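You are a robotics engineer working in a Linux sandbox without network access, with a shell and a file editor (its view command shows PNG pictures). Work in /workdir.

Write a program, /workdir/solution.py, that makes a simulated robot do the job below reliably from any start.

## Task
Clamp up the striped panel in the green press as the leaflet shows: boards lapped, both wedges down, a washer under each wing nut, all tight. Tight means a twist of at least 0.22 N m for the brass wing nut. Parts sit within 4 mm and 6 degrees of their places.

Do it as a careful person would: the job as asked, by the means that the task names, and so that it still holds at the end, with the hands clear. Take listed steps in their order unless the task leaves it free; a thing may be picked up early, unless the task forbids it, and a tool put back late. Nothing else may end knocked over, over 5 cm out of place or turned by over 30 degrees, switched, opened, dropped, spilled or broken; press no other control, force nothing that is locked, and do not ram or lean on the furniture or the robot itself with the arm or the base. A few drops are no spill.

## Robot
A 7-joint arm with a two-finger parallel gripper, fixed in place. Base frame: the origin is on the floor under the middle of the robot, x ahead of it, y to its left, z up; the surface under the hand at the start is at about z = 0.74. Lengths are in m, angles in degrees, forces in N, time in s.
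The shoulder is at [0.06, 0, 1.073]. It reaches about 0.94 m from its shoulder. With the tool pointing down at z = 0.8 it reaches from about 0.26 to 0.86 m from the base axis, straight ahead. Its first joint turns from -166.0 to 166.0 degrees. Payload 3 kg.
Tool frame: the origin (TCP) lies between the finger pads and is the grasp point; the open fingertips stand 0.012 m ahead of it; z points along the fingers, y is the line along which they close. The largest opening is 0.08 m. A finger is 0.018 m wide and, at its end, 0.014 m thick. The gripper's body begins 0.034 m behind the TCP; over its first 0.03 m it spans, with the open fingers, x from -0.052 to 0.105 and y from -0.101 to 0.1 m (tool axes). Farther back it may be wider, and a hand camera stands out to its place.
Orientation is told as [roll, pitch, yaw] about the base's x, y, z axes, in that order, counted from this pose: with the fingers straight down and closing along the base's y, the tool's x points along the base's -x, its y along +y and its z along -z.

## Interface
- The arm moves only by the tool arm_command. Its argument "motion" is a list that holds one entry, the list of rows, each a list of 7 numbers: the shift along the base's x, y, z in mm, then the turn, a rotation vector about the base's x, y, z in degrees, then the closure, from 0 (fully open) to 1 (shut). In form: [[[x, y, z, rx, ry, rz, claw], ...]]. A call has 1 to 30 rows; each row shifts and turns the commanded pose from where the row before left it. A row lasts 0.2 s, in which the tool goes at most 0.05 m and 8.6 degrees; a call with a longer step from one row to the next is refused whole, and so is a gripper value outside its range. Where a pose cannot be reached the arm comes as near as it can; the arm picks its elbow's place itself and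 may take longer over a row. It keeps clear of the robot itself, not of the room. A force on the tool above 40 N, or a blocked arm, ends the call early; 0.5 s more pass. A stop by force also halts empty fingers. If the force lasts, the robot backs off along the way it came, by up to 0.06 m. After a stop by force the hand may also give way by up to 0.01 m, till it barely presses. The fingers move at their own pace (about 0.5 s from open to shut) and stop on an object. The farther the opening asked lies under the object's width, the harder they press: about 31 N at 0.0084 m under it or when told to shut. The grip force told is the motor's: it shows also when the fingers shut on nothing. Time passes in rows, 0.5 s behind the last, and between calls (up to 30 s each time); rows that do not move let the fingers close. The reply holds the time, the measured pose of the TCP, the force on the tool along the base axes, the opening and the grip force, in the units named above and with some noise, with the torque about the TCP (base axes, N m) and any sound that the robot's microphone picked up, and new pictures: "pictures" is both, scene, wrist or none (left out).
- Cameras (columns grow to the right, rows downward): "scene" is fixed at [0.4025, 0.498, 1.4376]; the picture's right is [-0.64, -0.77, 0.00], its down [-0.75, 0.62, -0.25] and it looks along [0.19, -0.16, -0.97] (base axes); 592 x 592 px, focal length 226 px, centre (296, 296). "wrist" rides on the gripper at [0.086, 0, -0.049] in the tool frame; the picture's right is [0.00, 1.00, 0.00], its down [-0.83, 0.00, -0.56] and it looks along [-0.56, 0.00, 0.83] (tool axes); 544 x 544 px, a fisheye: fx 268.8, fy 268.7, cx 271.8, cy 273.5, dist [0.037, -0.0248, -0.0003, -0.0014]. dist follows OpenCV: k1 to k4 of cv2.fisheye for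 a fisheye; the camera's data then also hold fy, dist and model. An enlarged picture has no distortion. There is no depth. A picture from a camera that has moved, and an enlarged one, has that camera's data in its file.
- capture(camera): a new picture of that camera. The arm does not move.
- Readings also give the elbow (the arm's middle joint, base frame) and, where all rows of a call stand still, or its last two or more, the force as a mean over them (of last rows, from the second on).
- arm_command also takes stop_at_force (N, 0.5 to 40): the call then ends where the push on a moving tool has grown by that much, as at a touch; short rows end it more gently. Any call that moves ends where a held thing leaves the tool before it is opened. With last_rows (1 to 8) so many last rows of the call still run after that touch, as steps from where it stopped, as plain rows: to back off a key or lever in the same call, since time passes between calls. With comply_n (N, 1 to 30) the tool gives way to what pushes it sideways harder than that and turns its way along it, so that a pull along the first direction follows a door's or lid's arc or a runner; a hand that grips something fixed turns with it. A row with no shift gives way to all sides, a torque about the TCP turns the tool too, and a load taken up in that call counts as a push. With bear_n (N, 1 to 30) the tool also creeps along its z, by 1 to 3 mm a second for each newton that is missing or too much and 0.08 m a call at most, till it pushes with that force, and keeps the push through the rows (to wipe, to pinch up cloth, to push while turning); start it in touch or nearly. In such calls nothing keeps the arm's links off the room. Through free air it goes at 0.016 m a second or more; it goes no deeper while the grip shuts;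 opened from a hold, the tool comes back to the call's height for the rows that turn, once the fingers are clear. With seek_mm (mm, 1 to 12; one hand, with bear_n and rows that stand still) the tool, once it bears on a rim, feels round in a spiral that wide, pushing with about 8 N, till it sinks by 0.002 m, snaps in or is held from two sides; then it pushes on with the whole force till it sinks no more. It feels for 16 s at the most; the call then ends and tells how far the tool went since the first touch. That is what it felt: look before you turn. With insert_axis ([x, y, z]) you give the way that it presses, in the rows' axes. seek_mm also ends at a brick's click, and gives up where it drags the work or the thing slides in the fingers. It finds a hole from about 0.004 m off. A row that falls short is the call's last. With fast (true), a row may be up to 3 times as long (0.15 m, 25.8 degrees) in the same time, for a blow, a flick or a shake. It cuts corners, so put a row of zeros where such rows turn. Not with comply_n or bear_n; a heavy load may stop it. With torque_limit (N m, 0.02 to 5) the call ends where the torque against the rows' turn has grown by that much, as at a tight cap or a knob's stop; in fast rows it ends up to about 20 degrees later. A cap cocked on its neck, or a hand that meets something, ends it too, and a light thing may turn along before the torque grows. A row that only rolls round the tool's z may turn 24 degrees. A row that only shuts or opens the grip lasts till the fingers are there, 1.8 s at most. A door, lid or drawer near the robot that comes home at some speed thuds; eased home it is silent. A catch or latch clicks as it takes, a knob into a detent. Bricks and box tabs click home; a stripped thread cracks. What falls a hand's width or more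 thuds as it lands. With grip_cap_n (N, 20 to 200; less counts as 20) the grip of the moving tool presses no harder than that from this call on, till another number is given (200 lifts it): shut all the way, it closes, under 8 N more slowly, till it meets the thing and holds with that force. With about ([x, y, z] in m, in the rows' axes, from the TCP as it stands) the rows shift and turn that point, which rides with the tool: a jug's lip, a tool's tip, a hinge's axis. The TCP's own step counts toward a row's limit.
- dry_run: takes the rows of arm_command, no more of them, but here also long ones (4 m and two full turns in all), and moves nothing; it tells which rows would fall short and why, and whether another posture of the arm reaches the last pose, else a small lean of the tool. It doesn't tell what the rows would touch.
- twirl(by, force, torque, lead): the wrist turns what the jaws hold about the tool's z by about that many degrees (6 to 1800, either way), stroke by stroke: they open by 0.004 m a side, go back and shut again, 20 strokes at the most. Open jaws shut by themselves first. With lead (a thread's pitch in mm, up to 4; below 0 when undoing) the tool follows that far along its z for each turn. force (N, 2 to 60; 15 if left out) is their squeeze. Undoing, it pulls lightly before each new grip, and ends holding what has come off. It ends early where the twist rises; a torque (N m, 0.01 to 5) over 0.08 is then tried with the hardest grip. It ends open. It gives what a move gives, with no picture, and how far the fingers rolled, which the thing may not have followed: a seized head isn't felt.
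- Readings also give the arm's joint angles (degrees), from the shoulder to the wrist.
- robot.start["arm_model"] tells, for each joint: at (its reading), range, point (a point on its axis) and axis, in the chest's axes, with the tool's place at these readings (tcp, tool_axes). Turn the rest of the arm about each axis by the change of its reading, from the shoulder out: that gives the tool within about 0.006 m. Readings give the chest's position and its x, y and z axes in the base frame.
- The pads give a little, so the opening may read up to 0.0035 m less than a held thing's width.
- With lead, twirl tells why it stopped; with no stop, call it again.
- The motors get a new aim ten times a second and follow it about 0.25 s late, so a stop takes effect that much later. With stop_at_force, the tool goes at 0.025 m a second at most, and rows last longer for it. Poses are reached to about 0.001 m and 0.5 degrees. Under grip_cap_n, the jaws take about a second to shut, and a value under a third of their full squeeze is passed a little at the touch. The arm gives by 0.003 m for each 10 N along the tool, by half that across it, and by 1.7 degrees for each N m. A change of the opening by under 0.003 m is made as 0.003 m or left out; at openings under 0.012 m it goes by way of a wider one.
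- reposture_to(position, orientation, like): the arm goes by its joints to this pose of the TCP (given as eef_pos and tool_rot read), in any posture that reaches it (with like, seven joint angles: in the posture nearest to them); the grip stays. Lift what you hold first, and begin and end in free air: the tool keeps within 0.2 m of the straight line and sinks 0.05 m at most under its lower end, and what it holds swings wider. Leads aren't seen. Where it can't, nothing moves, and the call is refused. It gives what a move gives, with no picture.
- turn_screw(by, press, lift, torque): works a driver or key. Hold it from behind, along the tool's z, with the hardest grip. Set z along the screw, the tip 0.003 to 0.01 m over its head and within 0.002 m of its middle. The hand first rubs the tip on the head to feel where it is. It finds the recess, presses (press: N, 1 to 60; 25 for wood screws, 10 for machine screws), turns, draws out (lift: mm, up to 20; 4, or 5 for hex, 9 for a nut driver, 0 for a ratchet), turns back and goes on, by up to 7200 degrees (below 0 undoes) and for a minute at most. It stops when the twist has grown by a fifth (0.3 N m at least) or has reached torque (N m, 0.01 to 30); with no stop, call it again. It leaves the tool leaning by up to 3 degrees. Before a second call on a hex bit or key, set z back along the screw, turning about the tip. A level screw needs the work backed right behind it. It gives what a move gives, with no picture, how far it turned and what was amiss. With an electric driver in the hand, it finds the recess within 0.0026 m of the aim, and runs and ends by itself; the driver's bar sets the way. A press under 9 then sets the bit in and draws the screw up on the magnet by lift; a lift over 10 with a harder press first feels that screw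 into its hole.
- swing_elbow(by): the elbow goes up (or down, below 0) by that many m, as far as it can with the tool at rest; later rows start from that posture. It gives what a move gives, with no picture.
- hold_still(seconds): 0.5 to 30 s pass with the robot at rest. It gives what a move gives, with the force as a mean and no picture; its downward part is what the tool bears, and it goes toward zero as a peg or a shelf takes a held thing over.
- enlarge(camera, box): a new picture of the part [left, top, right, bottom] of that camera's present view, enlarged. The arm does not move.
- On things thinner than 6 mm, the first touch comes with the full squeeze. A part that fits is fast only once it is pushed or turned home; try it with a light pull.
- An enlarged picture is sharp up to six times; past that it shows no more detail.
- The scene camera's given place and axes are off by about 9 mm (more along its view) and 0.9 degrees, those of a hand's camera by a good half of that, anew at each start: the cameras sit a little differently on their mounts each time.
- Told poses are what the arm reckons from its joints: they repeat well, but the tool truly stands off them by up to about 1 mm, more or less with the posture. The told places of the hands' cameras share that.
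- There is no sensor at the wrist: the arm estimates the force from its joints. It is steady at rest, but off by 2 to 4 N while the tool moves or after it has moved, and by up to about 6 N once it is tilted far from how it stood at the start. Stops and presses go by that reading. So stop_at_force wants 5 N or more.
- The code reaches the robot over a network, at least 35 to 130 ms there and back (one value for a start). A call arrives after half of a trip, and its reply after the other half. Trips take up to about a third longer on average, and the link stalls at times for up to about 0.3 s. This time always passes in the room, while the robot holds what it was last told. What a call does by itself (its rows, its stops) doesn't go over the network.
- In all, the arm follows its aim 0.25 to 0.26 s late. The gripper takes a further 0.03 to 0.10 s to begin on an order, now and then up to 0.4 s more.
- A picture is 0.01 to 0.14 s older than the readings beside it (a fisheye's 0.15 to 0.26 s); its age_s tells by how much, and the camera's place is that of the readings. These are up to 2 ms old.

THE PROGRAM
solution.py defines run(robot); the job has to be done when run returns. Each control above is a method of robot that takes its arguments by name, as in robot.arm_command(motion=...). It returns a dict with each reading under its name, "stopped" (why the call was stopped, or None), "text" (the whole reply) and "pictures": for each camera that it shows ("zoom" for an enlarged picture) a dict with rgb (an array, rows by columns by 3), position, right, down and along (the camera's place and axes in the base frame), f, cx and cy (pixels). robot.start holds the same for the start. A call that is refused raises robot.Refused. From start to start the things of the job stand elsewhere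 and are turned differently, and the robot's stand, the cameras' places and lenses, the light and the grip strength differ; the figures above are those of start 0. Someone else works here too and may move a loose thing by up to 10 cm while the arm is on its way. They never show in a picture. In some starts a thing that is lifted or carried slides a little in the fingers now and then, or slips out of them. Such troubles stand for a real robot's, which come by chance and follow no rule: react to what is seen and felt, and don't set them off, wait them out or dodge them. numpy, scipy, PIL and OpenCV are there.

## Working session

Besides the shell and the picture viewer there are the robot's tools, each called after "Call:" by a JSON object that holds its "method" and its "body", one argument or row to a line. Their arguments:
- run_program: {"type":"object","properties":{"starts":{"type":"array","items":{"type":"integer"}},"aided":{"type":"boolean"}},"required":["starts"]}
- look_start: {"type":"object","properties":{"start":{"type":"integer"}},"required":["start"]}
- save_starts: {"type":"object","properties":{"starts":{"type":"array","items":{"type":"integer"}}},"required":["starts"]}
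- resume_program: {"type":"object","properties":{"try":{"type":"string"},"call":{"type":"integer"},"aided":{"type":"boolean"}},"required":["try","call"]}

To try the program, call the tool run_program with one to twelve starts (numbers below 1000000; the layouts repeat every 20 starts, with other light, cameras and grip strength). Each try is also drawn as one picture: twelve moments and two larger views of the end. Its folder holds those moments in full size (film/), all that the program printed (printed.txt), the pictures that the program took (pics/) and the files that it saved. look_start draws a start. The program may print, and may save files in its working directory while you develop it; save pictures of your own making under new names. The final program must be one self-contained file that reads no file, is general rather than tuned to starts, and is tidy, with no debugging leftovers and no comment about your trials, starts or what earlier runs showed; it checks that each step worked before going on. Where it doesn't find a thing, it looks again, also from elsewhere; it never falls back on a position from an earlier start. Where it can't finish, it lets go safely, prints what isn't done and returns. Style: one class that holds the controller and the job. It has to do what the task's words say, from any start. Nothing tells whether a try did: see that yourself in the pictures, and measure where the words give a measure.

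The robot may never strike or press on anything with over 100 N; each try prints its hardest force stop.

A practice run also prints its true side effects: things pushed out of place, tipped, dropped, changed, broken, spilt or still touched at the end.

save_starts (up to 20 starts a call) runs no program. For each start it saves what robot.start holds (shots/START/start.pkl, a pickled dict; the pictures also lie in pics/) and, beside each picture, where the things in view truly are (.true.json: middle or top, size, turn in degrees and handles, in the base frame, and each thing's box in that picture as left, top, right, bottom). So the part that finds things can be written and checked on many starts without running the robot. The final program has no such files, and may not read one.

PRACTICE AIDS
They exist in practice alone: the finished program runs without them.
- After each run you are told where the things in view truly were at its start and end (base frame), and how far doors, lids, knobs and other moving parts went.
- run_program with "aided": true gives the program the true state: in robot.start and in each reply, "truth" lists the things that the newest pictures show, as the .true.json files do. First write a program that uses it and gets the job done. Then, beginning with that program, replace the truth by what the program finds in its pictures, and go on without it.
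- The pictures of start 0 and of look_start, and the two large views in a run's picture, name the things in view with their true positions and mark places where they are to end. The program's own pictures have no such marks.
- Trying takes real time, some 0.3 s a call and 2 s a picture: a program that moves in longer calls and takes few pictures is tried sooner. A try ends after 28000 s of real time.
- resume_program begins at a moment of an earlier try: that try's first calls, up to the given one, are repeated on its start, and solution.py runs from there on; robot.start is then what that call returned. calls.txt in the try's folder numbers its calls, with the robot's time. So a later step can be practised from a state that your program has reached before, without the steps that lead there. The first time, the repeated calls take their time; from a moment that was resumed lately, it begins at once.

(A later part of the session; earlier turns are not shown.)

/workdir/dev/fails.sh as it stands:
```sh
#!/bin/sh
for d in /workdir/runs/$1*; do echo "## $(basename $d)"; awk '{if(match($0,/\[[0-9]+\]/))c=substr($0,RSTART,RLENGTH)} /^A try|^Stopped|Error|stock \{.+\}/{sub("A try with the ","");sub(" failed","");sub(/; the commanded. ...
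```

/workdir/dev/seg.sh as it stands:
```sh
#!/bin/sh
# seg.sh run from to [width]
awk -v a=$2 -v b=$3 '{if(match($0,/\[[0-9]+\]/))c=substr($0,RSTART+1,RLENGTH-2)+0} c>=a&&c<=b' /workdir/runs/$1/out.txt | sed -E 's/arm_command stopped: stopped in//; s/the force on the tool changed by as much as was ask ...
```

Call:
{"method": "run_program", "body": {
  "starts": [120,121,122,127,129,130,131,133,136,137,138,139]
}}

```text
start 120: the program ran to its end; ended at 1666 s after 1097 calls; force stops 0; side effects: none; picture: runs/039_start120/film.png
truly, at the start (base frame, m): walnut edge board middle [0.543, 0.47, 0.755], turned -82.0 degrees; pale lapped board middle [0.517, 0.66, 0.755], turned -82.0 degrees; walnut lapped board middle [0.288, 0.632, 0.755], turned -1.0 degrees; pale lapped board middle [0.534, 0.534, 0.755], turned -82.0 degrees; walnut lapped board middle [0.525, 0.597, 0.755], turned -82.0 degrees; pale edge board middle [0.398, 0.583, 0.755], turned 8.0 degrees; beech wedge middle [0.335, 0.464, 0.774], turned -123.0 degrees; beech wedge middle [0.321, 0.414, 0.774], turned 31.0 degrees; oak caul middle [0.536, 0.021, 0.756], turned 2.0 degrees; thick washer middle [0.564, -0.184, 0.758], turned -88.0 degrees; oak caul middle [0.538, -0.027, 0.756], turned 2.0 degrees; thick washer middle [0.604, -0.182, 0.758], turned -88.0 degrees; oak caul middle [0.54, -0.075, 0.756], turned 2.0 degrees; thick washer middle [0.643, -0.18, 0.758], turned -88.0 degrees; oak caul middle [0.542, -0.123, 0.756], turned 2.0 degrees; thick washer middle [0.683, -0.179, 0.758], turned -88.0 degrees
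truly, at the end (base frame, m): walnut edge board middle [0.5, 0.327, 0.783], turned -83.0 degrees; pale lapped board middle [0.511, 0.238, 0.783], turned -83.0 degrees; walnut lapped board middle [0.513, 0.208, 0.783], turned -83.0 degrees; pale lapped board middle [0.503, 0.297, 0.783], turned -83.0 degrees; walnut lapped board middle [0.507, 0.267, 0.783], turned -83.0 degrees; pale edge board middle [0.518, 0.178, 0.783], turned -83.0 degrees; beech wedge middle [0.543, 0.15, 0.786], turned 96.0 degrees; beech wedge middle [0.499, 0.145, 0.786], turned -83.0 degrees; oak caul middle [0.454, 0.237, 0.798], turned -83.0 degrees; thick washer middle [0.581, 0.12, 0.807], turned -82.0 degrees; oak caul middle [0.565, 0.251, 0.798], turned 97.0 degrees; thick washer middle [0.47, 0.107, 0.807], turned -108.0 degrees; oak caul middle [0.454, 0.237, 0.768], turned 97.0 degrees; thick washer middle [0.549, 0.381, 0.808], turned -95.0 degrees; oak caul middle [0.565, 0.25, 0.768], turned 97.0 degrees; thick washer middle [0.438, 0.368, 0.808], turned -80.0 degrees
failed tries 0 | The panel is clamped up. | == call 1097 t=1666 cpu=86 real=5445 end

start 121: the program ran to its end; ended at 1754 s after 1188 calls; force stops 0; side effects: none; picture: runs/039_start121/film.png
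truly, at the start (base frame, m): walnut edge board middle [0.494, 0.459, 0.755], turned -85.0 degrees; pale lapped board middle [0.478, 0.651, 0.755], turned -85.0 degrees; walnut lapped board middle [0.272, 0.636, 0.755], turned 3.0 degrees; pale lapped board middle [0.489, 0.523, 0.755], turned -85.0 degrees; walnut lapped board middle [0.484, 0.587, 0.755], turned -85.0 degrees; pale edge board middle [0.351, 0.614, 0.755], turned 4.0 degrees; beech wedge middle [0.382, 0.427, 0.774], turned -24.0 degrees; beech wedge middle [0.3, 0.363, 0.752], turned -104.0 degrees; oak caul middle [0.461, 0.021, 0.756], turned 6.0 degrees; thick washer middle [0.479, -0.196, 0.758], turned -86.0 degrees; oak caul middle [0.539, -0.025, 0.756], turned 3.0 degrees; thick washer middle [0.518, -0.193, 0.758], turned -86.0 degrees; oak caul middle [0.451, -0.088, 0.756], turned 4.0 degrees; thick washer middle [0.558, -0.19, 0.758], turned -86.0 degrees; oak caul middle [0.455, -0.135, 0.756], turned 4.0 degrees; thick washer middle [0.597, -0.188, 0.758], turned -86.0 degrees
truly, at the end (base frame, m): walnut edge board middle [0.441, 0.304, 0.783], turned -85.0 degrees; pale lapped board middle [0.444, 0.275, 0.783], turned -85.0 degrees; walnut lapped board middle [0.45, 0.186, 0.783], turned -85.0 degrees; pale lapped board middle [0.449, 0.215, 0.783], turned -85.0 degrees; walnut lapped board middle [0.446, 0.245, 0.783], turned -85.0 degrees; pale edge board middle [0.454, 0.155, 0.783], turned -85.0 degrees; beech wedge middle [0.477, 0.126, 0.786], turned -85.0 degrees; beech wedge middle [0.434, 0.123, 0.786], turned 95.0 degrees; oak caul middle [0.392, 0.217, 0.798], turned -85.0 degrees; thick washer middle [0.515, 0.095, 0.807], turned -62.0 degrees; oak caul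 middle [0.503, 0.226, 0.798], turned 95.0 degrees; thick washer middle [0.491, 0.358, 0.808], turned 151.0 degrees; oak caul middle [0.504, 0.226, 0.768], turned 95.0 degrees; thick washer middle [0.403, 0.086, 0.807], turned -65.0 degrees; oak caul middle [0.392, 0.217, 0.768], turned 95.0 degrees; thick washer middle [0.38, 0.349, 0.808], turned -36.0 degrees
failed tries 1 | The panel is clamped up. | == call 1188 t=1754 cpu=131 real=5457 end

start 122: the program ran to its end; ended at 1752 s after 1180 calls; force stops 0; side effects: none; picture: runs/039_start122/film.png
truly, at the start (base frame, m): walnut edge board middle [0.514, 0.323, 0.755], turned -85.0 degrees; pale lapped board middle [0.556, 0.524, 0.755], turned 111.0 degrees; walnut lapped board middle [0.305, 0.437, 0.755], turned 5.0 degrees; pale lapped board middle [0.607, 0.395, 0.754], turned -83.0 degrees; walnut lapped board middle [0.503, 0.451, 0.755], turned -85.0 degrees; pale edge board middle [0.36, 0.474, 0.755], turned -170.0 degrees; beech wedge middle [0.375, 0.297, 0.774], turned -174.0 degrees; beech wedge middle [0.403, 0.352, 0.774], turned -68.0 degrees; oak caul middle [0.471, -0.118, 0.756], turned 4.0 degrees; thick washer middle [0.503, -0.323, 0.758], turned -86.0 degrees; oak caul middle [0.474, -0.166, 0.756], turned 4.0 degrees; thick washer middle [0.543, -0.32, 0.758], turned -86.0 degrees; oak caul middle [0.477, -0.214, 0.756], turned 4.0 degrees; thick washer middle [0.582, -0.318, 0.758], turned -86.0 degrees; oak caul middle [0.48, -0.262, 0.756], turned 4.0 degrees; thick washer middle [0.622, -0.315, 0.758], turned -86.0 degrees
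truly, at the end (base frame, m): walnut edge board middle [0.463, 0.18, 0.783], turned -87.0 degrees; pale lapped board middle [0.465, 0.151, 0.783], turned -87.0 degrees; walnut lapped board middle [0.466, 0.121, 0.783], turned -87.0 degrees; pale lapped board middle [0.467, 0.091, 0.783], turned -87.0 degrees; walnut lapped board middle [0.469, 0.061, 0.783], turned -87.0 degrees; pale edge board middle [0.471, 0.03, 0.783], turned -86.0 degrees; beech wedge middle [0.495, 0.001, 0.786], turned 93.0 degrees; beech wedge middle [0.451, -0.001, 0.786], turned -87.0 degrees; oak caul middle [0.524, 0.101, 0.798], turned 93.0 degrees; thick washer middle [0.531, -0.031, 0.807], turned 52.0 degrees; oak caul middle [0.411, 0.093, 0.768], turned 93.0 degrees; thick washer middle [0.419, -0.038, 0.807], turned 127.0 degrees; oak caul middle [0.412, 0.094, 0.798], turned 93.0 degrees; thick washer middle [0.404, 0.226, 0.808], turned 125.0 degrees; oak caul middle [0.523, 0.1, 0.768], turned 93.0 degrees; thick washer middle [0.516, 0.232, 0.808], turned 143.0 degrees
failed tries 0 | The panel is clamped up. | == call 1180 t=1752 cpu=109 real=5598 end

start 127: the program ran to its end; ended at 1705 s after 1159 calls; force stops 0; side effects: none; picture: runs/039_start127/film.png
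truly, at the start (base frame, m): walnut edge board middle [0.422, 0.49, 0.755], turned -77.0 degrees; pale lapped board middle [0.38, 0.678, 0.755], turned -77.0 degrees; walnut lapped board middle [0.16, 0.624, 0.755], turned -140.0 degrees; pale lapped board middle [0.408, 0.553, 0.755], turned -77.0 degrees; walnut lapped board middle [0.394, 0.615, 0.755], turned -77.0 degrees; pale edge board middle [0.268, 0.591, 0.755], turned 13.0 degrees; beech wedge middle [0.273, 0.475, 0.774], turned -117.0 degrees; beech wedge middle [0.31, 0.413, 0.762], turned -77.0 degrees; oak caul middle [0.441, 0.056, 0.756], turned 15.0 degrees; thick washer middle [0.513, -0.138, 0.758], turned -75.0 degrees; oak caul middle [0.454, 0.009, 0.756], turned 15.0 degrees; thick washer middle [0.551, -0.128, 0.758], turned -75.0 degrees; oak caul middle [0.466, -0.037, 0.756], turned 15.0 degrees; thick washer middle [0.589, -0.118, 0.758], turned -75.0 degrees; oak caul middle [0.478, -0.084, 0.756], turned 15.0 degrees; thick washer middle [0.628, -0.108, 0.758], turned -75.0 degrees
truly, at the end (base frame, m): walnut edge board middle [0.389, 0.334, 0.783], turned -78.0 degrees; pale lapped board middle [0.396, 0.305, 0.783], turned -78.0 degrees; walnut lapped board middle [0.415, 0.217, 0.783], turned -78.0 degrees; pale lapped board middle [0.409, 0.247, 0.783], turned -78.0 degrees; walnut lapped board middle [0.402, 0.276, 0.783], turned -78.0 degrees; pale edge board middle [0.421, 0.188, 0.783], turned -78.0 degrees; beech wedge middle [0.449, 0.162, 0.786], turned 102.0 degrees; beech wedge middle [0.406, 0.153, 0.786], turned 102.0 degrees; oak caul middle [0.352, 0.241, 0.798], turned -78.0 degrees; thick washer middle [0.49, 0.136, 0.807], turned -78.0 degrees; oak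 caul middle [0.462, 0.264, 0.798], turned 102.0 degrees; thick washer middle [0.38, 0.112, 0.808], turned -64.0 degrees; oak caul middle [0.351, 0.241, 0.768], turned 102.0 degrees; thick washer middle [0.325, 0.371, 0.808], turned -55.0 degrees; oak caul middle [0.462, 0.264, 0.768], turned 102.0 degrees; thick washer middle [0.435, 0.394, 0.808], turned -54.0 degrees
failed tries 0 | The panel is clamped up. | == call 1159 t=1705 cpu=107 real=5607 end

start 129: the program ran to its end; ended at 1738 s after 1135 calls; force stops 0; side effects: none; picture: runs/039_start129/film.png
truly, at the start (base frame, m): walnut edge board middle [0.493, 0.465, 0.755], turned -82.0 degrees; pale lapped board middle [0.464, 0.691, 0.754], turned -61.0 degrees; walnut lapped board middle [0.278, 0.566, 0.755], turned 8.0 degrees; pale lapped board middle [0.484, 0.528, 0.755], turned -82.0 degrees; walnut lapped board middle [0.475, 0.591, 0.755], turned -82.0 degrees; pale edge board middle [0.347, 0.576, 0.755], turned 8.0 degrees; beech wedge middle [0.346, 0.435, 0.774], turned -76.0 degrees; beech wedge middle [0.262, 0.442, 0.774], turned 2.0 degrees; oak caul middle [0.526, 0.039, 0.756], turned 12.0 degrees; thick washer middle [0.588, -0.158, 0.758], turned -78.0 degrees; oak caul middle [0.536, -0.008, 0.756], turned 12.0 degrees; thick washer middle [0.627, -0.15, 0.758], turned -78.0 degrees; oak caul middle [0.546, -0.055, 0.756], turned 12.0 degrees; thick washer middle [0.665, -0.142, 0.758], turned -78.0 degrees; oak caul middle [0.556, -0.102, 0.756], turned 12.0 degrees; thick washer middle [0.704, -0.134, 0.758], turned -78.0 degrees
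truly, at the end (base frame, m): walnut edge board middle [0.471, 0.318, 0.783], turned -78.0 degrees; pale lapped board middle [0.491, 0.231, 0.783], turned -78.0 degrees; walnut lapped board middle [0.484, 0.26, 0.783], turned -78.0 degrees; pale lapped board middle [0.478, 0.289, 0.783], turned -78.0 degrees; walnut lapped board middle [0.497, 0.201, 0.783], turned -78.0 degrees; pale edge board middle [0.503, 0.172, 0.783], turned -78.0 degrees; beech wedge middle [0.531, 0.146, 0.786], turned 101.0 degrees; beech wedge middle [0.488, 0.137, 0.786], turned -78.0 degrees; oak caul middle [0.434, 0.224, 0.798], turned 102.0 degrees; thick washer middle [0.571, 0.12, 0.808], turned 144.0 degrees; oak caul middle [0.543, 0.249, 0.798], turned 102.0 degrees; thick washer middle [0.462, 0.095, 0.807], turned -55.0 degrees; oak caul middle [0.544, 0.248, 0.768], turned 102.0 degrees; thick washer middle [0.407, 0.354, 0.808], turned -54.0 degrees; oak caul middle [0.434, 0.224, 0.768], turned 102.0 degrees; thick washer middle [0.515, 0.377, 0.808], turned -65.0 degrees
failed tries 0 | The panel is clamped up. | == call 1135 t=1738 cpu=104 real=5500 end

start 130: the program ran to its end; ended at 1244 s after 823 calls; force stops 0; side effects: none; picture: runs/039_start130/film.png
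truly, at the start (base frame, m): walnut edge board middle [0.219, 0.621, 0.755], turned -45.0 degrees; pale lapped board middle [0.049, 0.78, 0.751], turned -44.0 degrees; walnut lapped board middle [-0.034, 0.549, 0.755], turned -163.0 degrees; pale lapped board middle [0.174, 0.667, 0.755], turned -45.0 degrees; walnut lapped board middle [0.129, 0.712, 0.755], turned -45.0 degrees; pale edge board middle [0.035, 0.625, 0.755], turned 45.0 degrees; beech wedge middle [0.075, 0.503, 0.774], turned -112.0 degrees; beech wedge middle [0.068, 0.445, 0.774], turned -13.0 degrees; oak caul middle [0.476, 0.267, 0.756], turned 43.0 degrees; thick washer middle [0.631, 0.13, 0.758], turned -47.0 degrees; oak caul middle [0.508, 0.232, 0.756], turned 43.0 degrees; thick washer middle [0.66, 0.157, 0.758], turned -47.0 degrees; oak caul middle [0.541, 0.197, 0.756], turned 43.0 degrees; thick washer middle [0.689, 0.185, 0.758], turned -47.0 degrees; oak caul middle [0.574, 0.162, 0.756], turned 43.0 degrees; thick washer middle [0.718, 0.212, 0.758], turned -47.0 degrees
truly, at the end (base frame, m): walnut edge board middle [0.27, 0.486, 0.783], turned -44.0 degrees; pale lapped board middle [0.335, 0.424, 0.783], turned -44.0 degrees; walnut lapped board middle [0.313, 0.445, 0.783], turned -44.0 degrees; pale lapped board middle [0.292, 0.465, 0.783], turned -44.0 degrees; walnut lapped board middle [0.356, 0.403, 0.783], turned -44.0 degrees; pale edge board middle [0.378, 0.382, 0.783], turned -43.0 degrees; beech wedge middle [0.385, 0.345, 0.786], turned 136.0 degrees; beech wedge middle [0.416, 0.377, 0.786], turned -44.0 degrees; oak caul middle [0.291, 0.389, 0.798], turned -44.0 degrees; thick washer middle [0.385, 0.296, 0.808], turned 11.0 degrees; oak caul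 middle [0.291, 0.387, 0.768], turned 136.0 degrees; thick washer middle [0.639, 0.181, 0.75], turned -28.0 degrees; oak caul middle [0.369, 0.468, 0.798], turned 136.0 degrees; thick washer middle [0.463, 0.376, 0.808], turned 10.0 degrees; oak caul middle [0.369, 0.469, 0.768], turned 136.0 degrees; thick washer middle [0.545, 0.27, 0.75], turned 11.0 degrees
failed tries 8 | Stopped because every try with the washer failed. Not done: the washers, the wing nuts. | == call 823 t=1244 cpu=102 real=2644 end

start 131: the program ran to its end; ended at 1771 s after 1149 calls; force stops 0; side effects: none; picture: runs/039_start131/film.png
truly, at the start (base frame, m): walnut edge board middle [0.444, 0.538, 0.755], turned -87.0 degrees; pale lapped board middle [0.436, 0.729, 0.755], turned -87.0 degrees; walnut lapped board middle [0.25, 0.631, 0.755], turned 6.0 degrees; pale lapped board middle [0.441, 0.602, 0.755], turned -87.0 degrees; walnut lapped board middle [0.438, 0.666, 0.755], turned -87.0 degrees; pale edge board middle [0.31, 0.664, 0.755], turned 3.0 degrees; beech wedge middle [0.402, 0.471, 0.766], turned 168.0 degrees; beech wedge middle [0.331, 0.551, 0.774], turned -92.0 degrees; oak caul middle [0.45, 0.076, 0.756], turned 5.0 degrees; thick washer middle [0.488, -0.128, 0.758], turned -85.0 degrees; oak caul middle [0.455, 0.028, 0.756], turned 5.0 degrees; thick washer middle [0.527, -0.124, 0.758], turned -85.0 degrees; oak caul middle [0.459, -0.02, 0.756], turned 5.0 degrees; thick washer middle [0.567, -0.121, 0.758], turned -85.0 degrees; oak caul middle [0.463, -0.067, 0.756], turned 5.0 degrees; thick washer middle [0.606, -0.117, 0.758], turned -85.0 degrees
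truly, at the end (base frame, m): walnut edge board middle [0.422, 0.364, 0.783], turned -82.0 degrees; pale lapped board middle [0.435, 0.275, 0.783], turned -82.0 degrees; walnut lapped board middle [0.431, 0.305, 0.783], turned -82.0 degrees; pale lapped board middle [0.427, 0.334, 0.783], turned -82.0 degrees; walnut lapped board middle [0.439, 0.246, 0.783], turned -82.0 degrees; pale edge board middle [0.443, 0.215, 0.783], turned -82.0 degrees; beech wedge middle [0.426, 0.182, 0.786], turned 99.0 degrees; beech wedge middle [0.47, 0.188, 0.786], turned 98.0 degrees; oak caul middle [0.378, 0.273, 0.798], turned -82.0 degrees; thick washer middle [0.36, 0.405, 0.808], turned -58.0 degrees; oak caul middle [0.49, 0.289, 0.798], turned 98.0 degrees; thick washer middle [0.398, 0.143, 0.807], turned -60.0 degrees; oak caul middle [0.489, 0.289, 0.768], turned 98.0 degrees; thick washer middle [0.508, 0.159, 0.808], turned 147.0 degrees; oak caul middle [0.379, 0.273, 0.768], turned 98.0 degrees; thick washer middle [0.471, 0.42, 0.808], turned -58.0 degrees
failed tries 0 | The panel is clamped up. | == call 1149 t=1770 cpu=107 real=5636 end

start 133: the program ran to its end; ended at 1989 s after 1297 calls; force stops 0; side effects: none; picture: runs/039_start133/film.png
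truly, at the start (base frame, m): walnut edge board middle [0.54, 0.332, 0.755], turned -91.0 degrees; pale lapped board middle [0.579, 0.527, 0.755], turned -101.0 degrees; walnut lapped board middle [0.346, 0.469, 0.755], turned -1.0 degrees; pale lapped board middle [0.542, 0.396, 0.755], turned -91.0 degrees; walnut lapped board middle [0.543, 0.46, 0.755], turned -91.0 degrees; pale edge board middle [0.416, 0.467, 0.755], turned -1.0 degrees; beech wedge middle [0.414, 0.278, 0.751], turned -163.0 degrees; beech wedge middle [0.27, 0.369, 0.751], turned 85.0 degrees; oak caul middle [0.461, -0.127, 0.756], turned 4.0 degrees; thick washer middle [0.497, -0.331, 0.758], turned -86.0 degrees; oak caul middle [0.465, -0.175, 0.756], turned 4.0 degrees; thick washer middle [0.536, -0.328, 0.758], turned -86.0 degrees; oak caul middle [0.468, -0.223, 0.756], turned 4.0 degrees; thick washer middle [0.575, -0.325, 0.758], turned -86.0 degrees; oak caul middle [0.472, -0.27, 0.756], turned 4.0 degrees; thick washer middle [0.615, -0.322, 0.758], turned -86.0 degrees
truly, at the end (base frame, m): walnut edge board middle [0.471, 0.162, 0.783], turned -90.0 degrees; pale lapped board middle [0.47, 0.132, 0.783], turned -90.0 degrees; walnut lapped board middle [0.471, 0.102, 0.783], turned -90.0 degrees; pale lapped board middle [0.471, 0.072, 0.783], turned -90.0 degrees; walnut lapped board middle [0.471, 0.043, 0.783], turned -90.0 degrees; pale edge board middle [0.472, 0.012, 0.783], turned -90.0 degrees; beech wedge middle [0.449, -0.019, 0.786], turned 90.0 degrees; beech wedge middle [0.493, -0.019, 0.786], turned -90.0 degrees; oak caul middle [0.414, 0.078, 0.798], turned 90.0 degrees; thick washer middle [0.415, -0.053, 0.808], turned 34.0 degrees; oak caul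 middle [0.527, 0.079, 0.768], turned 90.0 degrees; thick washer middle [0.528, -0.053, 0.808], turned -84.0 degrees; oak caul middle [0.414, 0.079, 0.768], turned 90.0 degrees; thick washer middle [0.526, 0.211, 0.808], turned -102.0 degrees; oak caul middle [0.526, 0.079, 0.798], turned 90.0 degrees; thick washer middle [0.415, 0.211, 0.808], turned -111.0 degrees
failed tries 1 | The panel is clamped up. | == call 1297 t=1989 cpu=193 real=5925 end

start 136: the program ran to its end; ended at 2232 s after 1467 calls; force stops 0; side effects: none; picture: runs/039_start136/film.png
truly, at the start (base frame, m): walnut edge board middle [0.446, 0.492, 0.755], turned -96.0 degrees; pale lapped board middle [0.507, 0.726, 0.755], turned -87.0 degrees; walnut lapped board middle [0.235, 0.596, 0.755], turned 10.0 degrees; pale lapped board middle [0.441, 0.562, 0.755], turned -80.0 degrees; walnut lapped board middle [0.431, 0.625, 0.755], turned -80.0 degrees; pale edge board middle [0.304, 0.607, 0.755], turned 10.0 degrees; beech wedge middle [0.176, 0.462, 0.751], turned -83.0 degrees; beech wedge middle [0.28, 0.48, 0.774], turned -180.0 degrees; oak caul middle [0.443, 0.058, 0.756], turned 6.0 degrees; thick washer middle [0.485, -0.144, 0.758], turned -84.0 degrees; oak caul middle [0.448, 0.011, 0.756], turned 6.0 degrees; thick washer middle [0.524, -0.14, 0.758], turned -84.0 degrees; oak caul middle [0.453, -0.037, 0.756], turned 6.0 degrees; thick washer middle [0.563, -0.136, 0.758], turned -84.0 degrees; oak caul middle [0.447, -0.089, 0.756], turned -178.0 degrees; thick washer middle [0.603, -0.131, 0.758], turned -84.0 degrees
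truly, at the end (base frame, m): walnut edge board middle [0.4, 0.347, 0.783], turned -82.0 degrees; pale lapped board middle [0.413, 0.259, 0.783], turned -82.0 degrees; walnut lapped board middle [0.41, 0.288, 0.783], turned -82.0 degrees; pale lapped board middle [0.406, 0.318, 0.783], turned -82.0 degrees; walnut lapped board middle [0.419, 0.229, 0.783], turned -82.0 degrees; pale edge board middle [0.422, 0.2, 0.783], turned -82.0 degrees; beech wedge middle [0.405, 0.166, 0.786], turned 99.0 degrees; beech wedge middle [0.448, 0.172, 0.786], turned 98.0 degrees; oak caul middle [0.358, 0.257, 0.798], turned -82.0 degrees; thick washer middle [0.338, 0.388, 0.808], turned 121.0 degrees; oak caul middle [0.468, 0.273, 0.798], turned 98.0 degrees; thick washer middle [0.377, 0.126, 0.807], turned 119.0 degrees; oak caul middle [0.468, 0.273, 0.768], turned 98.0 degrees; thick washer middle [0.449, 0.403, 0.808], turned 121.0 degrees; oak caul middle [0.357, 0.257, 0.768], turned -82.0 degrees; thick washer middle [0.487, 0.142, 0.808], turned -60.0 degrees
failed tries 7 | The panel is clamped up. | == call 1467 t=2232 cpu=164 real=6355 end

start 137: the program ran to its end; ended at 1677 s after 1141 calls; force stops 0; side effects: none; picture: runs/039_start137/film.png
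truly, at the start (base frame, m): walnut edge board middle [0.59, -0.039, 0.755], turned -138.0 degrees; pale lapped board middle [0.849, 0.019, 0.755], turned -162.0 degrees; walnut lapped board middle [0.581, 0.158, 0.755], turned -44.0 degrees; pale lapped board middle [0.675, -0.029, 0.755], turned -134.0 degrees; walnut lapped board middle [0.72, 0.016, 0.755], turned -134.0 degrees; pale edge board middle [0.631, 0.109, 0.755], turned -44.0 degrees; beech wedge middle [0.521, 0.061, 0.774], turned -94.0 degrees; beech wedge middle [0.41, 0.057, 0.752], turned 26.0 degrees; oak caul middle [0.254, -0.316, 0.756], turned -43.0 degrees; thick washer middle [0.127, -0.48, 0.758], turned -133.0 degrees; oak caul middle [0.221, -0.351, 0.756], turned -43.0 degrees; thick washer middle [0.156, -0.507, 0.758], turned -133.0 degrees; oak caul middle [0.188, -0.386, 0.756], turned -43.0 degrees; thick washer middle [0.185, -0.534, 0.758], turned -133.0 degrees; oak caul middle [0.155, -0.421, 0.756], turned -43.0 degrees; thick washer middle [0.214, -0.561, 0.758], turned -133.0 degrees
truly, at the end (base frame, m): walnut edge board middle [0.482, -0.134, 0.783], turned -136.0 degrees; pale lapped board middle [0.418, -0.196, 0.783], turned -136.0 degrees; walnut lapped board middle [0.44, -0.176, 0.783], turned -136.0 degrees; pale lapped board middle [0.462, -0.156, 0.783], turned -136.0 degrees; walnut lapped board middle [0.397, -0.218, 0.783], turned -136.0 degrees; pale edge board middle [0.375, -0.24, 0.783], turned -136.0 degrees; beech wedge middle [0.368, -0.276, 0.786], turned 44.0 degrees; beech wedge middle [0.338, -0.245, 0.786], turned -136.0 degrees; oak caul middle [0.384, -0.152, 0.798], turned 44.0 degrees; thick washer middle [0.557, -0.141, 0.808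], turned -133.0 degrees; oak caul middle [0.462, -0.232, 0.768], turned 44.0 degrees; thick washer middle [0.367, -0.325, 0.808], turned -160.0 degrees; oak caul middle [0.462, -0.233, 0.798], turned 44.0 degrees; thick washer middle [0.289, -0.244, 0.807], turned -159.0 degrees; oak caul middle [0.384, -0.152, 0.768], turned 44.0 degrees; thick washer middle [0.479, -0.061, 0.808], turned -160.0 degrees
failed tries 1 | The panel is clamped up. | == call 1141 t=1677 cpu=100 real=5498 end

start 138: the program ran to its end; ended at 1579 s after 1043 calls; force stops 0; side effects: none; picture: runs/039_start138/film.png
truly, at the start (base frame, m): walnut edge board middle [0.25, 0.633, 0.755], turned -45.0 degrees; pale lapped board middle [0.115, 0.769, 0.755], turned -45.0 degrees; walnut lapped board middle [-0.044, 0.652, 0.755], turned 58.0 degrees; pale lapped board middle [0.205, 0.678, 0.755], turned -45.0 degrees; walnut lapped board middle [0.16, 0.724, 0.755], turned -45.0 degrees; pale edge board middle [0.066, 0.637, 0.755], turned 45.0 degrees; beech wedge middle [0.07, 0.45, 0.766], turned 124.0 degrees; beech wedge middle [0.04, 0.507, 0.774], turned 97.0 degrees; oak caul middle [0.443, 0.262, 0.748], turned 28.0 degrees; thick washer middle [0.612, 0.073, 0.758], turned -57.0 degrees; oak caul middle [0.509, 0.194, 0.756], turned 33.0 degrees; thick washer middle [0.645, 0.095, 0.758], turned -57.0 degrees; oak caul middle [0.535, 0.154, 0.756], turned 33.0 degrees; thick washer middle [0.678, 0.117, 0.758], turned -57.0 degrees; oak caul middle [0.561, 0.114, 0.756], turned 33.0 degrees; thick washer middle [0.711, 0.139, 0.758], turned -57.0 degrees
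truly, at the end (base frame, m): walnut edge board middle [0.285, 0.479, 0.783], turned -50.0 degrees; pale lapped board middle [0.343, 0.41, 0.783], turned -50.0 degrees; walnut lapped board middle [0.323, 0.433, 0.783], turned -50.0 degrees; pale lapped board middle [0.305, 0.456, 0.783], turned -50.0 degrees; walnut lapped board middle [0.362, 0.387, 0.783], turned -50.0 degrees; pale edge board middle [0.381, 0.363, 0.783], turned -50.0 degrees; beech wedge middle [0.384, 0.326, 0.786], turned -51.0 degrees; beech wedge middle [0.418, 0.354, 0.786], turned -52.0 degrees; oak caul middle [0.295, 0.379, 0.798], turned 130.0 degrees; thick washer middle [0.297, 0.552, 0.808], turned -15.0 degrees; oak caul middle [0.381, 0.45, 0.768], turned 130.0 degrees; thick washer middle [0.38, 0.277, 0.807], turned -3.0 degrees; oak caul middle [0.382, 0.45, 0.798], turned 130.0 degrees; thick washer middle [0.466, 0.349, 0.808], turned -1.0 degrees; oak caul middle [0.295, 0.379, 0.768], turned 130.0 degrees; thick washer middle [0.212, 0.48, 0.808], turned 154.0 degrees
failed tries 0 | The panel is clamped up. | == call 1043 t=1579 cpu=77 real=5336 end

start 139: the program ran to its end; ended at 2092 s after 1353 calls; force stops 0; side effects: none; picture: runs/039_start139/film.png
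truly, at the start (base frame, m): walnut edge board middle [0.458, 0.429, 0.755], turned -77.0 degrees; pale lapped board middle [0.415, 0.616, 0.755], turned -77.0 degrees; walnut lapped board middle [0.235, 0.513, 0.755], turned 13.0 degrees; pale lapped board middle [0.492, 0.509, 0.755], turned -74.0 degrees; walnut lapped board middle [0.429, 0.554, 0.755], turned -77.0 degrees; pale edge board middle [0.304, 0.529, 0.755], turned 13.0 degrees; beech wedge middle [0.334, 0.341, 0.755], turned 34.0 degrees; beech wedge middle [0.411, 0.361, 0.766], turned 27.0 degrees; oak caul middle [0.441, -0.04, 0.756], turned 5.0 degrees; thick washer middle [0.479, -0.244, 0.758], turned -85.0 degrees; oak caul middle [0.445, -0.088, 0.756], turned 5.0 degrees; thick washer middle [0.518, -0.24, 0.758], turned -85.0 degrees; oak caul middle [0.449, -0.136, 0.756], turned 5.0 degrees; thick washer middle [0.557, -0.237, 0.758], turned -85.0 degrees; oak caul middle [0.453, -0.184, 0.756], turned 5.0 degrees; thick washer middle [0.597, -0.234, 0.758], turned -85.0 degrees
truly, at the end (base frame, m): walnut edge board middle [0.411, 0.249, 0.783], turned -84.0 degrees; pale lapped board middle [0.414, 0.219, 0.783], turned -84.0 degrees; walnut lapped board middle [0.418, 0.19, 0.783], turned -84.0 degrees; pale lapped board middle [0.421, 0.16, 0.783], turned -84.0 degrees; walnut lapped board middle [0.424, 0.13, 0.783], turned -84.0 degrees; pale edge board middle [0.427, 0.1, 0.783], turned -84.0 degrees; beech wedge middle [0.407, 0.067, 0.786], turned 96.0 degrees; beech wedge middle [0.451, 0.072, 0.786], turned -85.0 degrees; oak caul middle [0.364, 0.159, 0.798], turned 96.0 degrees; thick washer middle [0.489, 0.04, 0.807], turned -124.0 degrees; oak caul middle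 [0.476, 0.171, 0.798], turned 96.0 degrees; thick washer middle [0.463, 0.303, 0.808], turned -96.0 degrees; oak caul middle [0.364, 0.159, 0.768], turned 96.0 degrees; thick washer middle [0.378, 0.029, 0.808], turned -93.0 degrees; oak caul middle [0.476, 0.171, 0.768], turned 96.0 degrees; thick washer middle [0.35, 0.292, 0.808], turned -80.0 degrees
failed tries 10 | Stopped because every try with the nut failed. Not done: the wing nuts. | == call 1353 t=2092 cpu=156 real=6007 end
```

```bash
cd /workdir; sh dev/fails.sh 039; grep -H "extra" runs/039*/out.txt | cut -c1-150 | head; sh dev/seg.sh 039_start130 560 700 180 | grep -v "press moved" | head -40
```

```text
## 039_start120
## 039_start121
[393] wedge: the wedge is no longer where it was.
## 039_start122
## 039_start127
## 039_start129
## 039_start130
[517] washer: way row 7: the held thing left the tool
[615] washer: way row 11: the held thing left the tool
[663] washer: there is no way to take the washer. [688] [715] [738] [797] [820]
[820] Stopped because every try with the washer. 
## 039_start131
## 039_start133
[174] caul: the caul is no longer where it was.
## 039_start136
[366] last board: the last board is no longer where it was.
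[631] washer: the washer is no longer where it was.
[664] washer: the fingers did not get round the washer.
[712] washer: the washer is no longer where it was.
[763] nut: the nut is no longer where it was. [789] [1017]
## 039_start137
[997] nut: a nut is not seen on its stud.
## 039_start138
## 039_start139
[925] nut: way row 9: the held thing left the tool
[958] nut: way row 3: the held thing left the tool
[989] nut: way row 6: the held thing left the tool
[1040] nut: way row 4: the held thing left the tool
[1300] nut: a nut is not seen on its stud. [1310] [1320] [1330] [1340] [1350]
[1350] Stopped because every try with the nut. 
runs/039_start130/out.txt:   [517] extra: {'heard': 'thud'}
runs/039_start130/out.txt:   [615] extra: {'heard': 'thud'}
runs/039_start139/out.txt:   [925] extra: {'heard': 'thud'}
runs/039_start139/out.txt:   [989] extra: {'heard': 'thud'}
[564] nut26 nut [442.68 -83.59 -5.76] [-0.1 -0.4 -170.8] sup 0.85 
[570] nut27 nut [446.47 -123.17 -5.55] [-0.2 -0.4 -173.4] sup 0.86 
[576] nut28 nut [435.91 -44.59 -5.63] [0. -0.3 -170.3] sup 0.83 
[582] nut29 nut [476.79 -170.91 -5.49] [-0. 0.2 50.8] sup 0.83 
 plan washer [430.73 -5.25 -2.08] [-0. 0.2 44.9] grip [0. 0. 10.8] [180. 0. 180.] slack 5.0 drop 2.5 risk 1.2 cost 1.7 to [132. 56. 48.4] [0. 0. 90.]
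 plan washer [422.33 73.26 -2.05] [0. 0.2 44.1] grip [0. 0. 10.8] [180. 0. 180.] slack 5.0 drop 2.5 risk 1.1 cost 1.6 to [132. 56. 48.4] [0. 0. 90.]
 plan washer [416.67 112.36 -2.18] [-0. 0.3 42.1] grip [0. 0. 10.8] [-180. 0. -165.] slack 5.0 drop 2.5 risk 1.2 cost 1.7 to [132. 56. 48.4] [0. 0. 75.]
 plan washer [394.39 36.61 -10.19] [0. 0.3 43.3] none
 [585] again [0.29 -0.1 -0.09] rot 0.2 sup 0.75
 [596] in hand [-0.63 -0.02 -0.15] [0.14 0.21 0. ] sup [0.77 0.78 0.25 0.26 0.78 0.78] open 22.6 
 [604] insert [132.14 55.4 61.52] [179.7 -0.1 -90. ] [0. -0.9 0.8] Tz -0.06 open 22.6
 [607] placed washer [132.1 55.21 48.38] [0. 0. 90.] sup 0.77 
== call 607 t=894 cpu=68 real=2050 washer
 plan washer [430.54 -5.35 -2.08] [-0. 0.2 44.9] grip [0. 0. 10.8] [180. 0. 180.] slack 5.0 drop 1.0 risk 1.2 cost 1.4 to [132. -56. 48.4] [0. 0. 90.]
 plan washer [416.44 112.26 -2.18] [-0. 0.3 42.1] grip [0. 0. 10.8] [180. 0. 165.] slack 5.0 drop 1.0 risk 1.2 cost 1.4 to [132. -56. 48.4] [0. 0. 105.]
 plan washer [394.18 36.5 -10.19] [0. 0.3 43.3] none
 [610] again [0.56 -0.16 -0.08] rot 0.1 sup 0.74
 [615] row 11: the held thing left the tool; the commanded pose is [0.4609, 0.2786, 0.8669] [0.8, -1.3, -0.3] [0.07, -0.04, -0.1] 0.0
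 [615] extra: {'heard': 'thud'}
A try with the washer failed: the arm was stopped on its way: stopped in row 11: the held thing left the tool; the commanded pose is now the measured one.
[638] washer30 washer [234.47 5.65 -10.2 ] [-0.1 0.4 43.5] sup 0.88 
 plan washer [430.81 -5.19 -2.08] [-0. 0.2 44.9] grip [0. 0. 10.8] [180. 0. 180.] slack 5.0 drop 1.0 risk 1.2 cost 1.4 to [132. -56. 48.4] [0. 0. 90.]
 plan washer [394.45 36.65 -10.19] [0. 0.3 43.3] none
 plan washer [234.47 5.65 -10.2 ] [-0.1 0.4 43.5] none
 [641] again [0.11 -0.13 0.03] rot 0.1 sup 0.75
 [652] in hand [-0.66 -0.05 0.25] [0.04 -0.71 0. ] sup [0.74 0.74 0.74 0.73 0.74 0.73] open 22.4 
 [660] insert [131.3 -56.19 59.82] [179.9 -1. -90.1] [0. -0.6 1.8] Tz -0.21 open 22.4
 [663] placed washer [131.48 -56.73 48.44] [-0. -0. 90.] sup 0.79 
== call 663 t=975 cpu=74 real=2201 washer
 plan washer [394.26 36.01 -10.19] [0. 0.3 43.3] none
 plan washer [234.27 5.09 -10.2 ] [-0.1 0.4 43.5] none
 plan washer [234.27 5.09 -10.2 ] [-0.1 0.4 43.5] none
 plan washer [394.26 36.01 -10.19] [0. 0.3 43.3] none
 push washer [394.26 36.01 -10.19] [0. 0.3 43.3] none
 push washer [234.27 5.09 -10.2 ] [-0.1 0.4 43.5] none
A try with the washer failed: there is no way to take the washer.
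[688] washer31 washer [394.42 36.3 -10.17] [0. 0.2 43.5] sup 0.90 
 plan washer [234.53 5.55 -10.2 ] [-0.1 0.4 43.5] none
 plan washer [394.42 36.3 -10.17] [0. 0.2 43.5] none
 plan washer [394.42 36.3 -10.17] [0. 0.2 43.5] none
```

```bash
cd /workdir && sh dev/seg.sh 039_start139 920 1310 150 | grep -v -E "press moved|plan.*none|stroke|torque|again|in hand" | sed -E 's/the commanded pose is//; s/tool off.*//; s/: stopped in row.*//' | cut -c1-130; sh dev/seg.sh 039_start137 997 1030 150 | grep -E "nut gap|A try"
```

```text
 [925] row 9: the held thing left the tool;  [0.5175, -0.0779, 0.8662] [-0.7, -1.7, 1.1] [0.41, -0.43, -0.09] 0.0
 [925] extra: {'heard': 'thud'}
A try with the nut failed: the arm was stopped on its way
[950] nut24 nut [270.63 76.92 -5.94] [-0.2 -0. -158. ] sup 0.76 
 plan nut [270.63 76.92 -5.94] [-0.2 -0. -158. ] grip [0. 0. 10.5] [180. 0. 157.5] slack 5.0 drop 0.0 risk 0.0 cost 0.0 to [-132. 
 [958] row 3: the held thing left the tool;  [0.5244, -0.0951, 0.8574] [0.3, -1.8, -0.3] [0.33, -0.04, 0.0] 0.0
A try with the nut failed: the arm was stopped on its way
[981] nut25 nut [263.34 104.26 -0.45] [123.9 -0.1 179.8] sup 0.69 
 plan nut [263.34 104.26 -0.45] [123.9 -0.1 179.8] grip [-0. 7.55 5.1 ] [-0. 57. -90.] slack 5.0 drop 0.0 risk 0.4 cost 58.0 to [3
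 [989] row 6: the held thing left the tool;  [0.5381, -0.1072, 0.8645] [0.8, 1.1, 3.2] [-0.03, 0.01, 0.01] 0.0
 [989] extra: {'heard': 'thud'}
A try with the nut failed: the arm was stopped on its way
[1012] nut26 nut [266.01 74.26 -2.87] [-89.8 -20.1 166.6] sup 0.67 
 plan nut [266.01 74.26 -2.87] [-89.8 -20.1 166.6] grip [2.73 -7.49 7.1 ] [180. -65. 110.] slack 5.0 drop 5.5 risk 1.6 cost 16.0 t
[1032] nut27 nut [279.2 74.03 -5.99] [0.1 0.3 70.4] sup 0.70 
 plan nut [279.2 74.03 -5.99] [0.1 0.3 70.4] grip [0. 0. 10.5] [180. 0. 157.5] slack 5.0 drop 0.0 risk 0.0 cost 0.0 to [-132. -56.
 [1040] row 4: the held thing left the tool;  [0.5231, -0.1033, 0.8648] [-2.1, 0.5, 1.2] [0.13, -0.28, 0.1] 0.0
A try with the nut failed: the arm was stopped on its way
[1065] nut28 nut [264.07 98.76 -0.49] [-123.8 0.4 14.9] sup 0.69 
 plan nut [264.07 98.76 -0.49] [-123.8 0.4 14.9] grip [-0. -7.55 5.1 ] [0. 57. 90.] slack 5.0 drop 0.5 risk 0.6 cost 58.3 to [304.
[1085] nut29 nut [303.37 58.99 -0.58] [124. -0.2 178.6] sup 0.71 
 plan nut [303.37 58.99 -0.58] [124. -0.2 178.6] grip [-0. 10.05 6. ] [180. 78. 90.] slack 5.0 drop 0.0 risk 3.3 cost 25.3 to [289
[1107] nut30 nut [289.43 99.66 -5.78] [0.4 -0.1 4.9] sup 0.73 
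 plan nut [289.43 99.66 -5.78] [0.4 -0.1 4.9] grip [0. 0. 10.5] [180. 0. 157.5] slack 5.0 drop 0.0 risk 0.0 cost 0.0 to [-132. -56
 [1130] row 5: touch [0.3499, 0.2913, 0.8337] [-0.3, -0.8, 3.4] [0.16, -0.15, 0.06] 0.0171
 [1130] insert [-131.64 -56.99 73.76] [179.9 0.2 82.4] [-0.3 -0.8 3.4] Tz 0.06 open 17.1
 [1133] nut gap 6.37 yaw off -0 sup 0.72 0.77 off [0.82 -0.37] 
== call 1133 t=1755 cpu=143 real=4868 nut
 [1140] nut gap 5.80 yaw off 0 sup 0.72 0.78 off [0.67 -0.21] 
 [1166] nut gap 2.59 yaw off 0 sup 0.67 0.84 off [0.69 -0.38] 
 [1187] nut gap 0.13 yaw off 0 sup 0.74 0.86 off [0.69 0.14] 
== call 1187 t=1841 cpu=145 real=5301 nut
 [1192] nut gap 0.25 yaw off -0 sup 0.74 0.94 off [0.46 0.07] 
 [1201] nut gap -0.97 yaw off 0 sup 0.74 0.82 off [-0.18 -0.37] 
 [1207] nut gap -1.28 yaw off 11 sup 0.68 0.82 off [0.28 -0.3 ] 
== call 1207 t=1881 cpu=146 real=5523 nut
 [1214] nut gap -0.33 yaw off 0 sup 0.72 0.92 off [0.09 0. ] 
 [1223] nut gap -0.43 yaw off -0 sup 0.73 0.81 off [0.09 -0.22] 
 [1231] nut gap -0.84 yaw off -0 sup 0.72 0.79 off [0.51 -0.51] 
 [1237] nut gap -0.61 yaw off 11 sup 0.65 0.81 off [0.47 0.37] 
== call 1237 t=1927 cpu=148 real=5701 nut
 [1242] nut gap -0.33 yaw off -0 sup 0.72 0.87 off [-0.78 0.22] 
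 [1251] nut gap -0.44 yaw off 10 sup 0.74 0.75 off [-0.04 0.6 ] 
== call 1251 t=1952 cpu=149 real=5797 nut
 [1256] nut gap -0.13 yaw off 1 sup 0.80 0.85 off [-0.19 -0.15] 
 [1265] nut gap -0.22 yaw off 1 sup 0.70 0.88 off [-0.5 -0.29] 
== call 1265 t=1972 cpu=150 real=5842 nut
 [1270] nut gap -0.13 yaw off 0 sup 0.71 0.92 off [1.09 0.19] 
 [1279] nut gap -0.47 yaw off 11 sup 0.54 0.82 off [1.78 0.06] 
== call 1279 t=1990 cpu=151 real=5877 nut
 [1284] nut gap -0.58 yaw off -0 sup 0.77 0.80 off [1.17 -0.43] 
 [1293] nut gap -0.67 yaw off 12 sup 0.68 0.77 off [0.85 0.04] 
== call 1293 t=2007 cpu=152 real=5916 nut
 [1300] nut gap 2.29 yaw off -0 sup 0.43 0.38 off [2.81 -0.28] 
A try with the nut failed: a nut is not seen on its stud.
 [1310] nut gap 2.34 yaw off -0 sup 0.40 0.37 off [3.05 -0.34] 
A try with the nut failed: a nut is not seen on its stud.
 [997] nut gap -0.82 yaw off 12 sup 0.29 0.83 off [1.64 -1.05] tool off [-0.13 -0.34]
A try with the nut failed: a nut is not seen on its stud.
 [1009] nut gap -0.90 yaw off 11 sup 0.61 0.85 off [0.8 -0.79] tool off [-0.03 -0.7 ]
 [1018] nut gap -0.95 yaw off 10 sup 0.48 0.81 off [1.85 -0.37] tool off [-0.11 -0.13]
 [1023] nut gap 0.24 yaw off 0 sup 0.68 0.83 off [1.4 -0.67] tool off [0.76 -1.34]
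```

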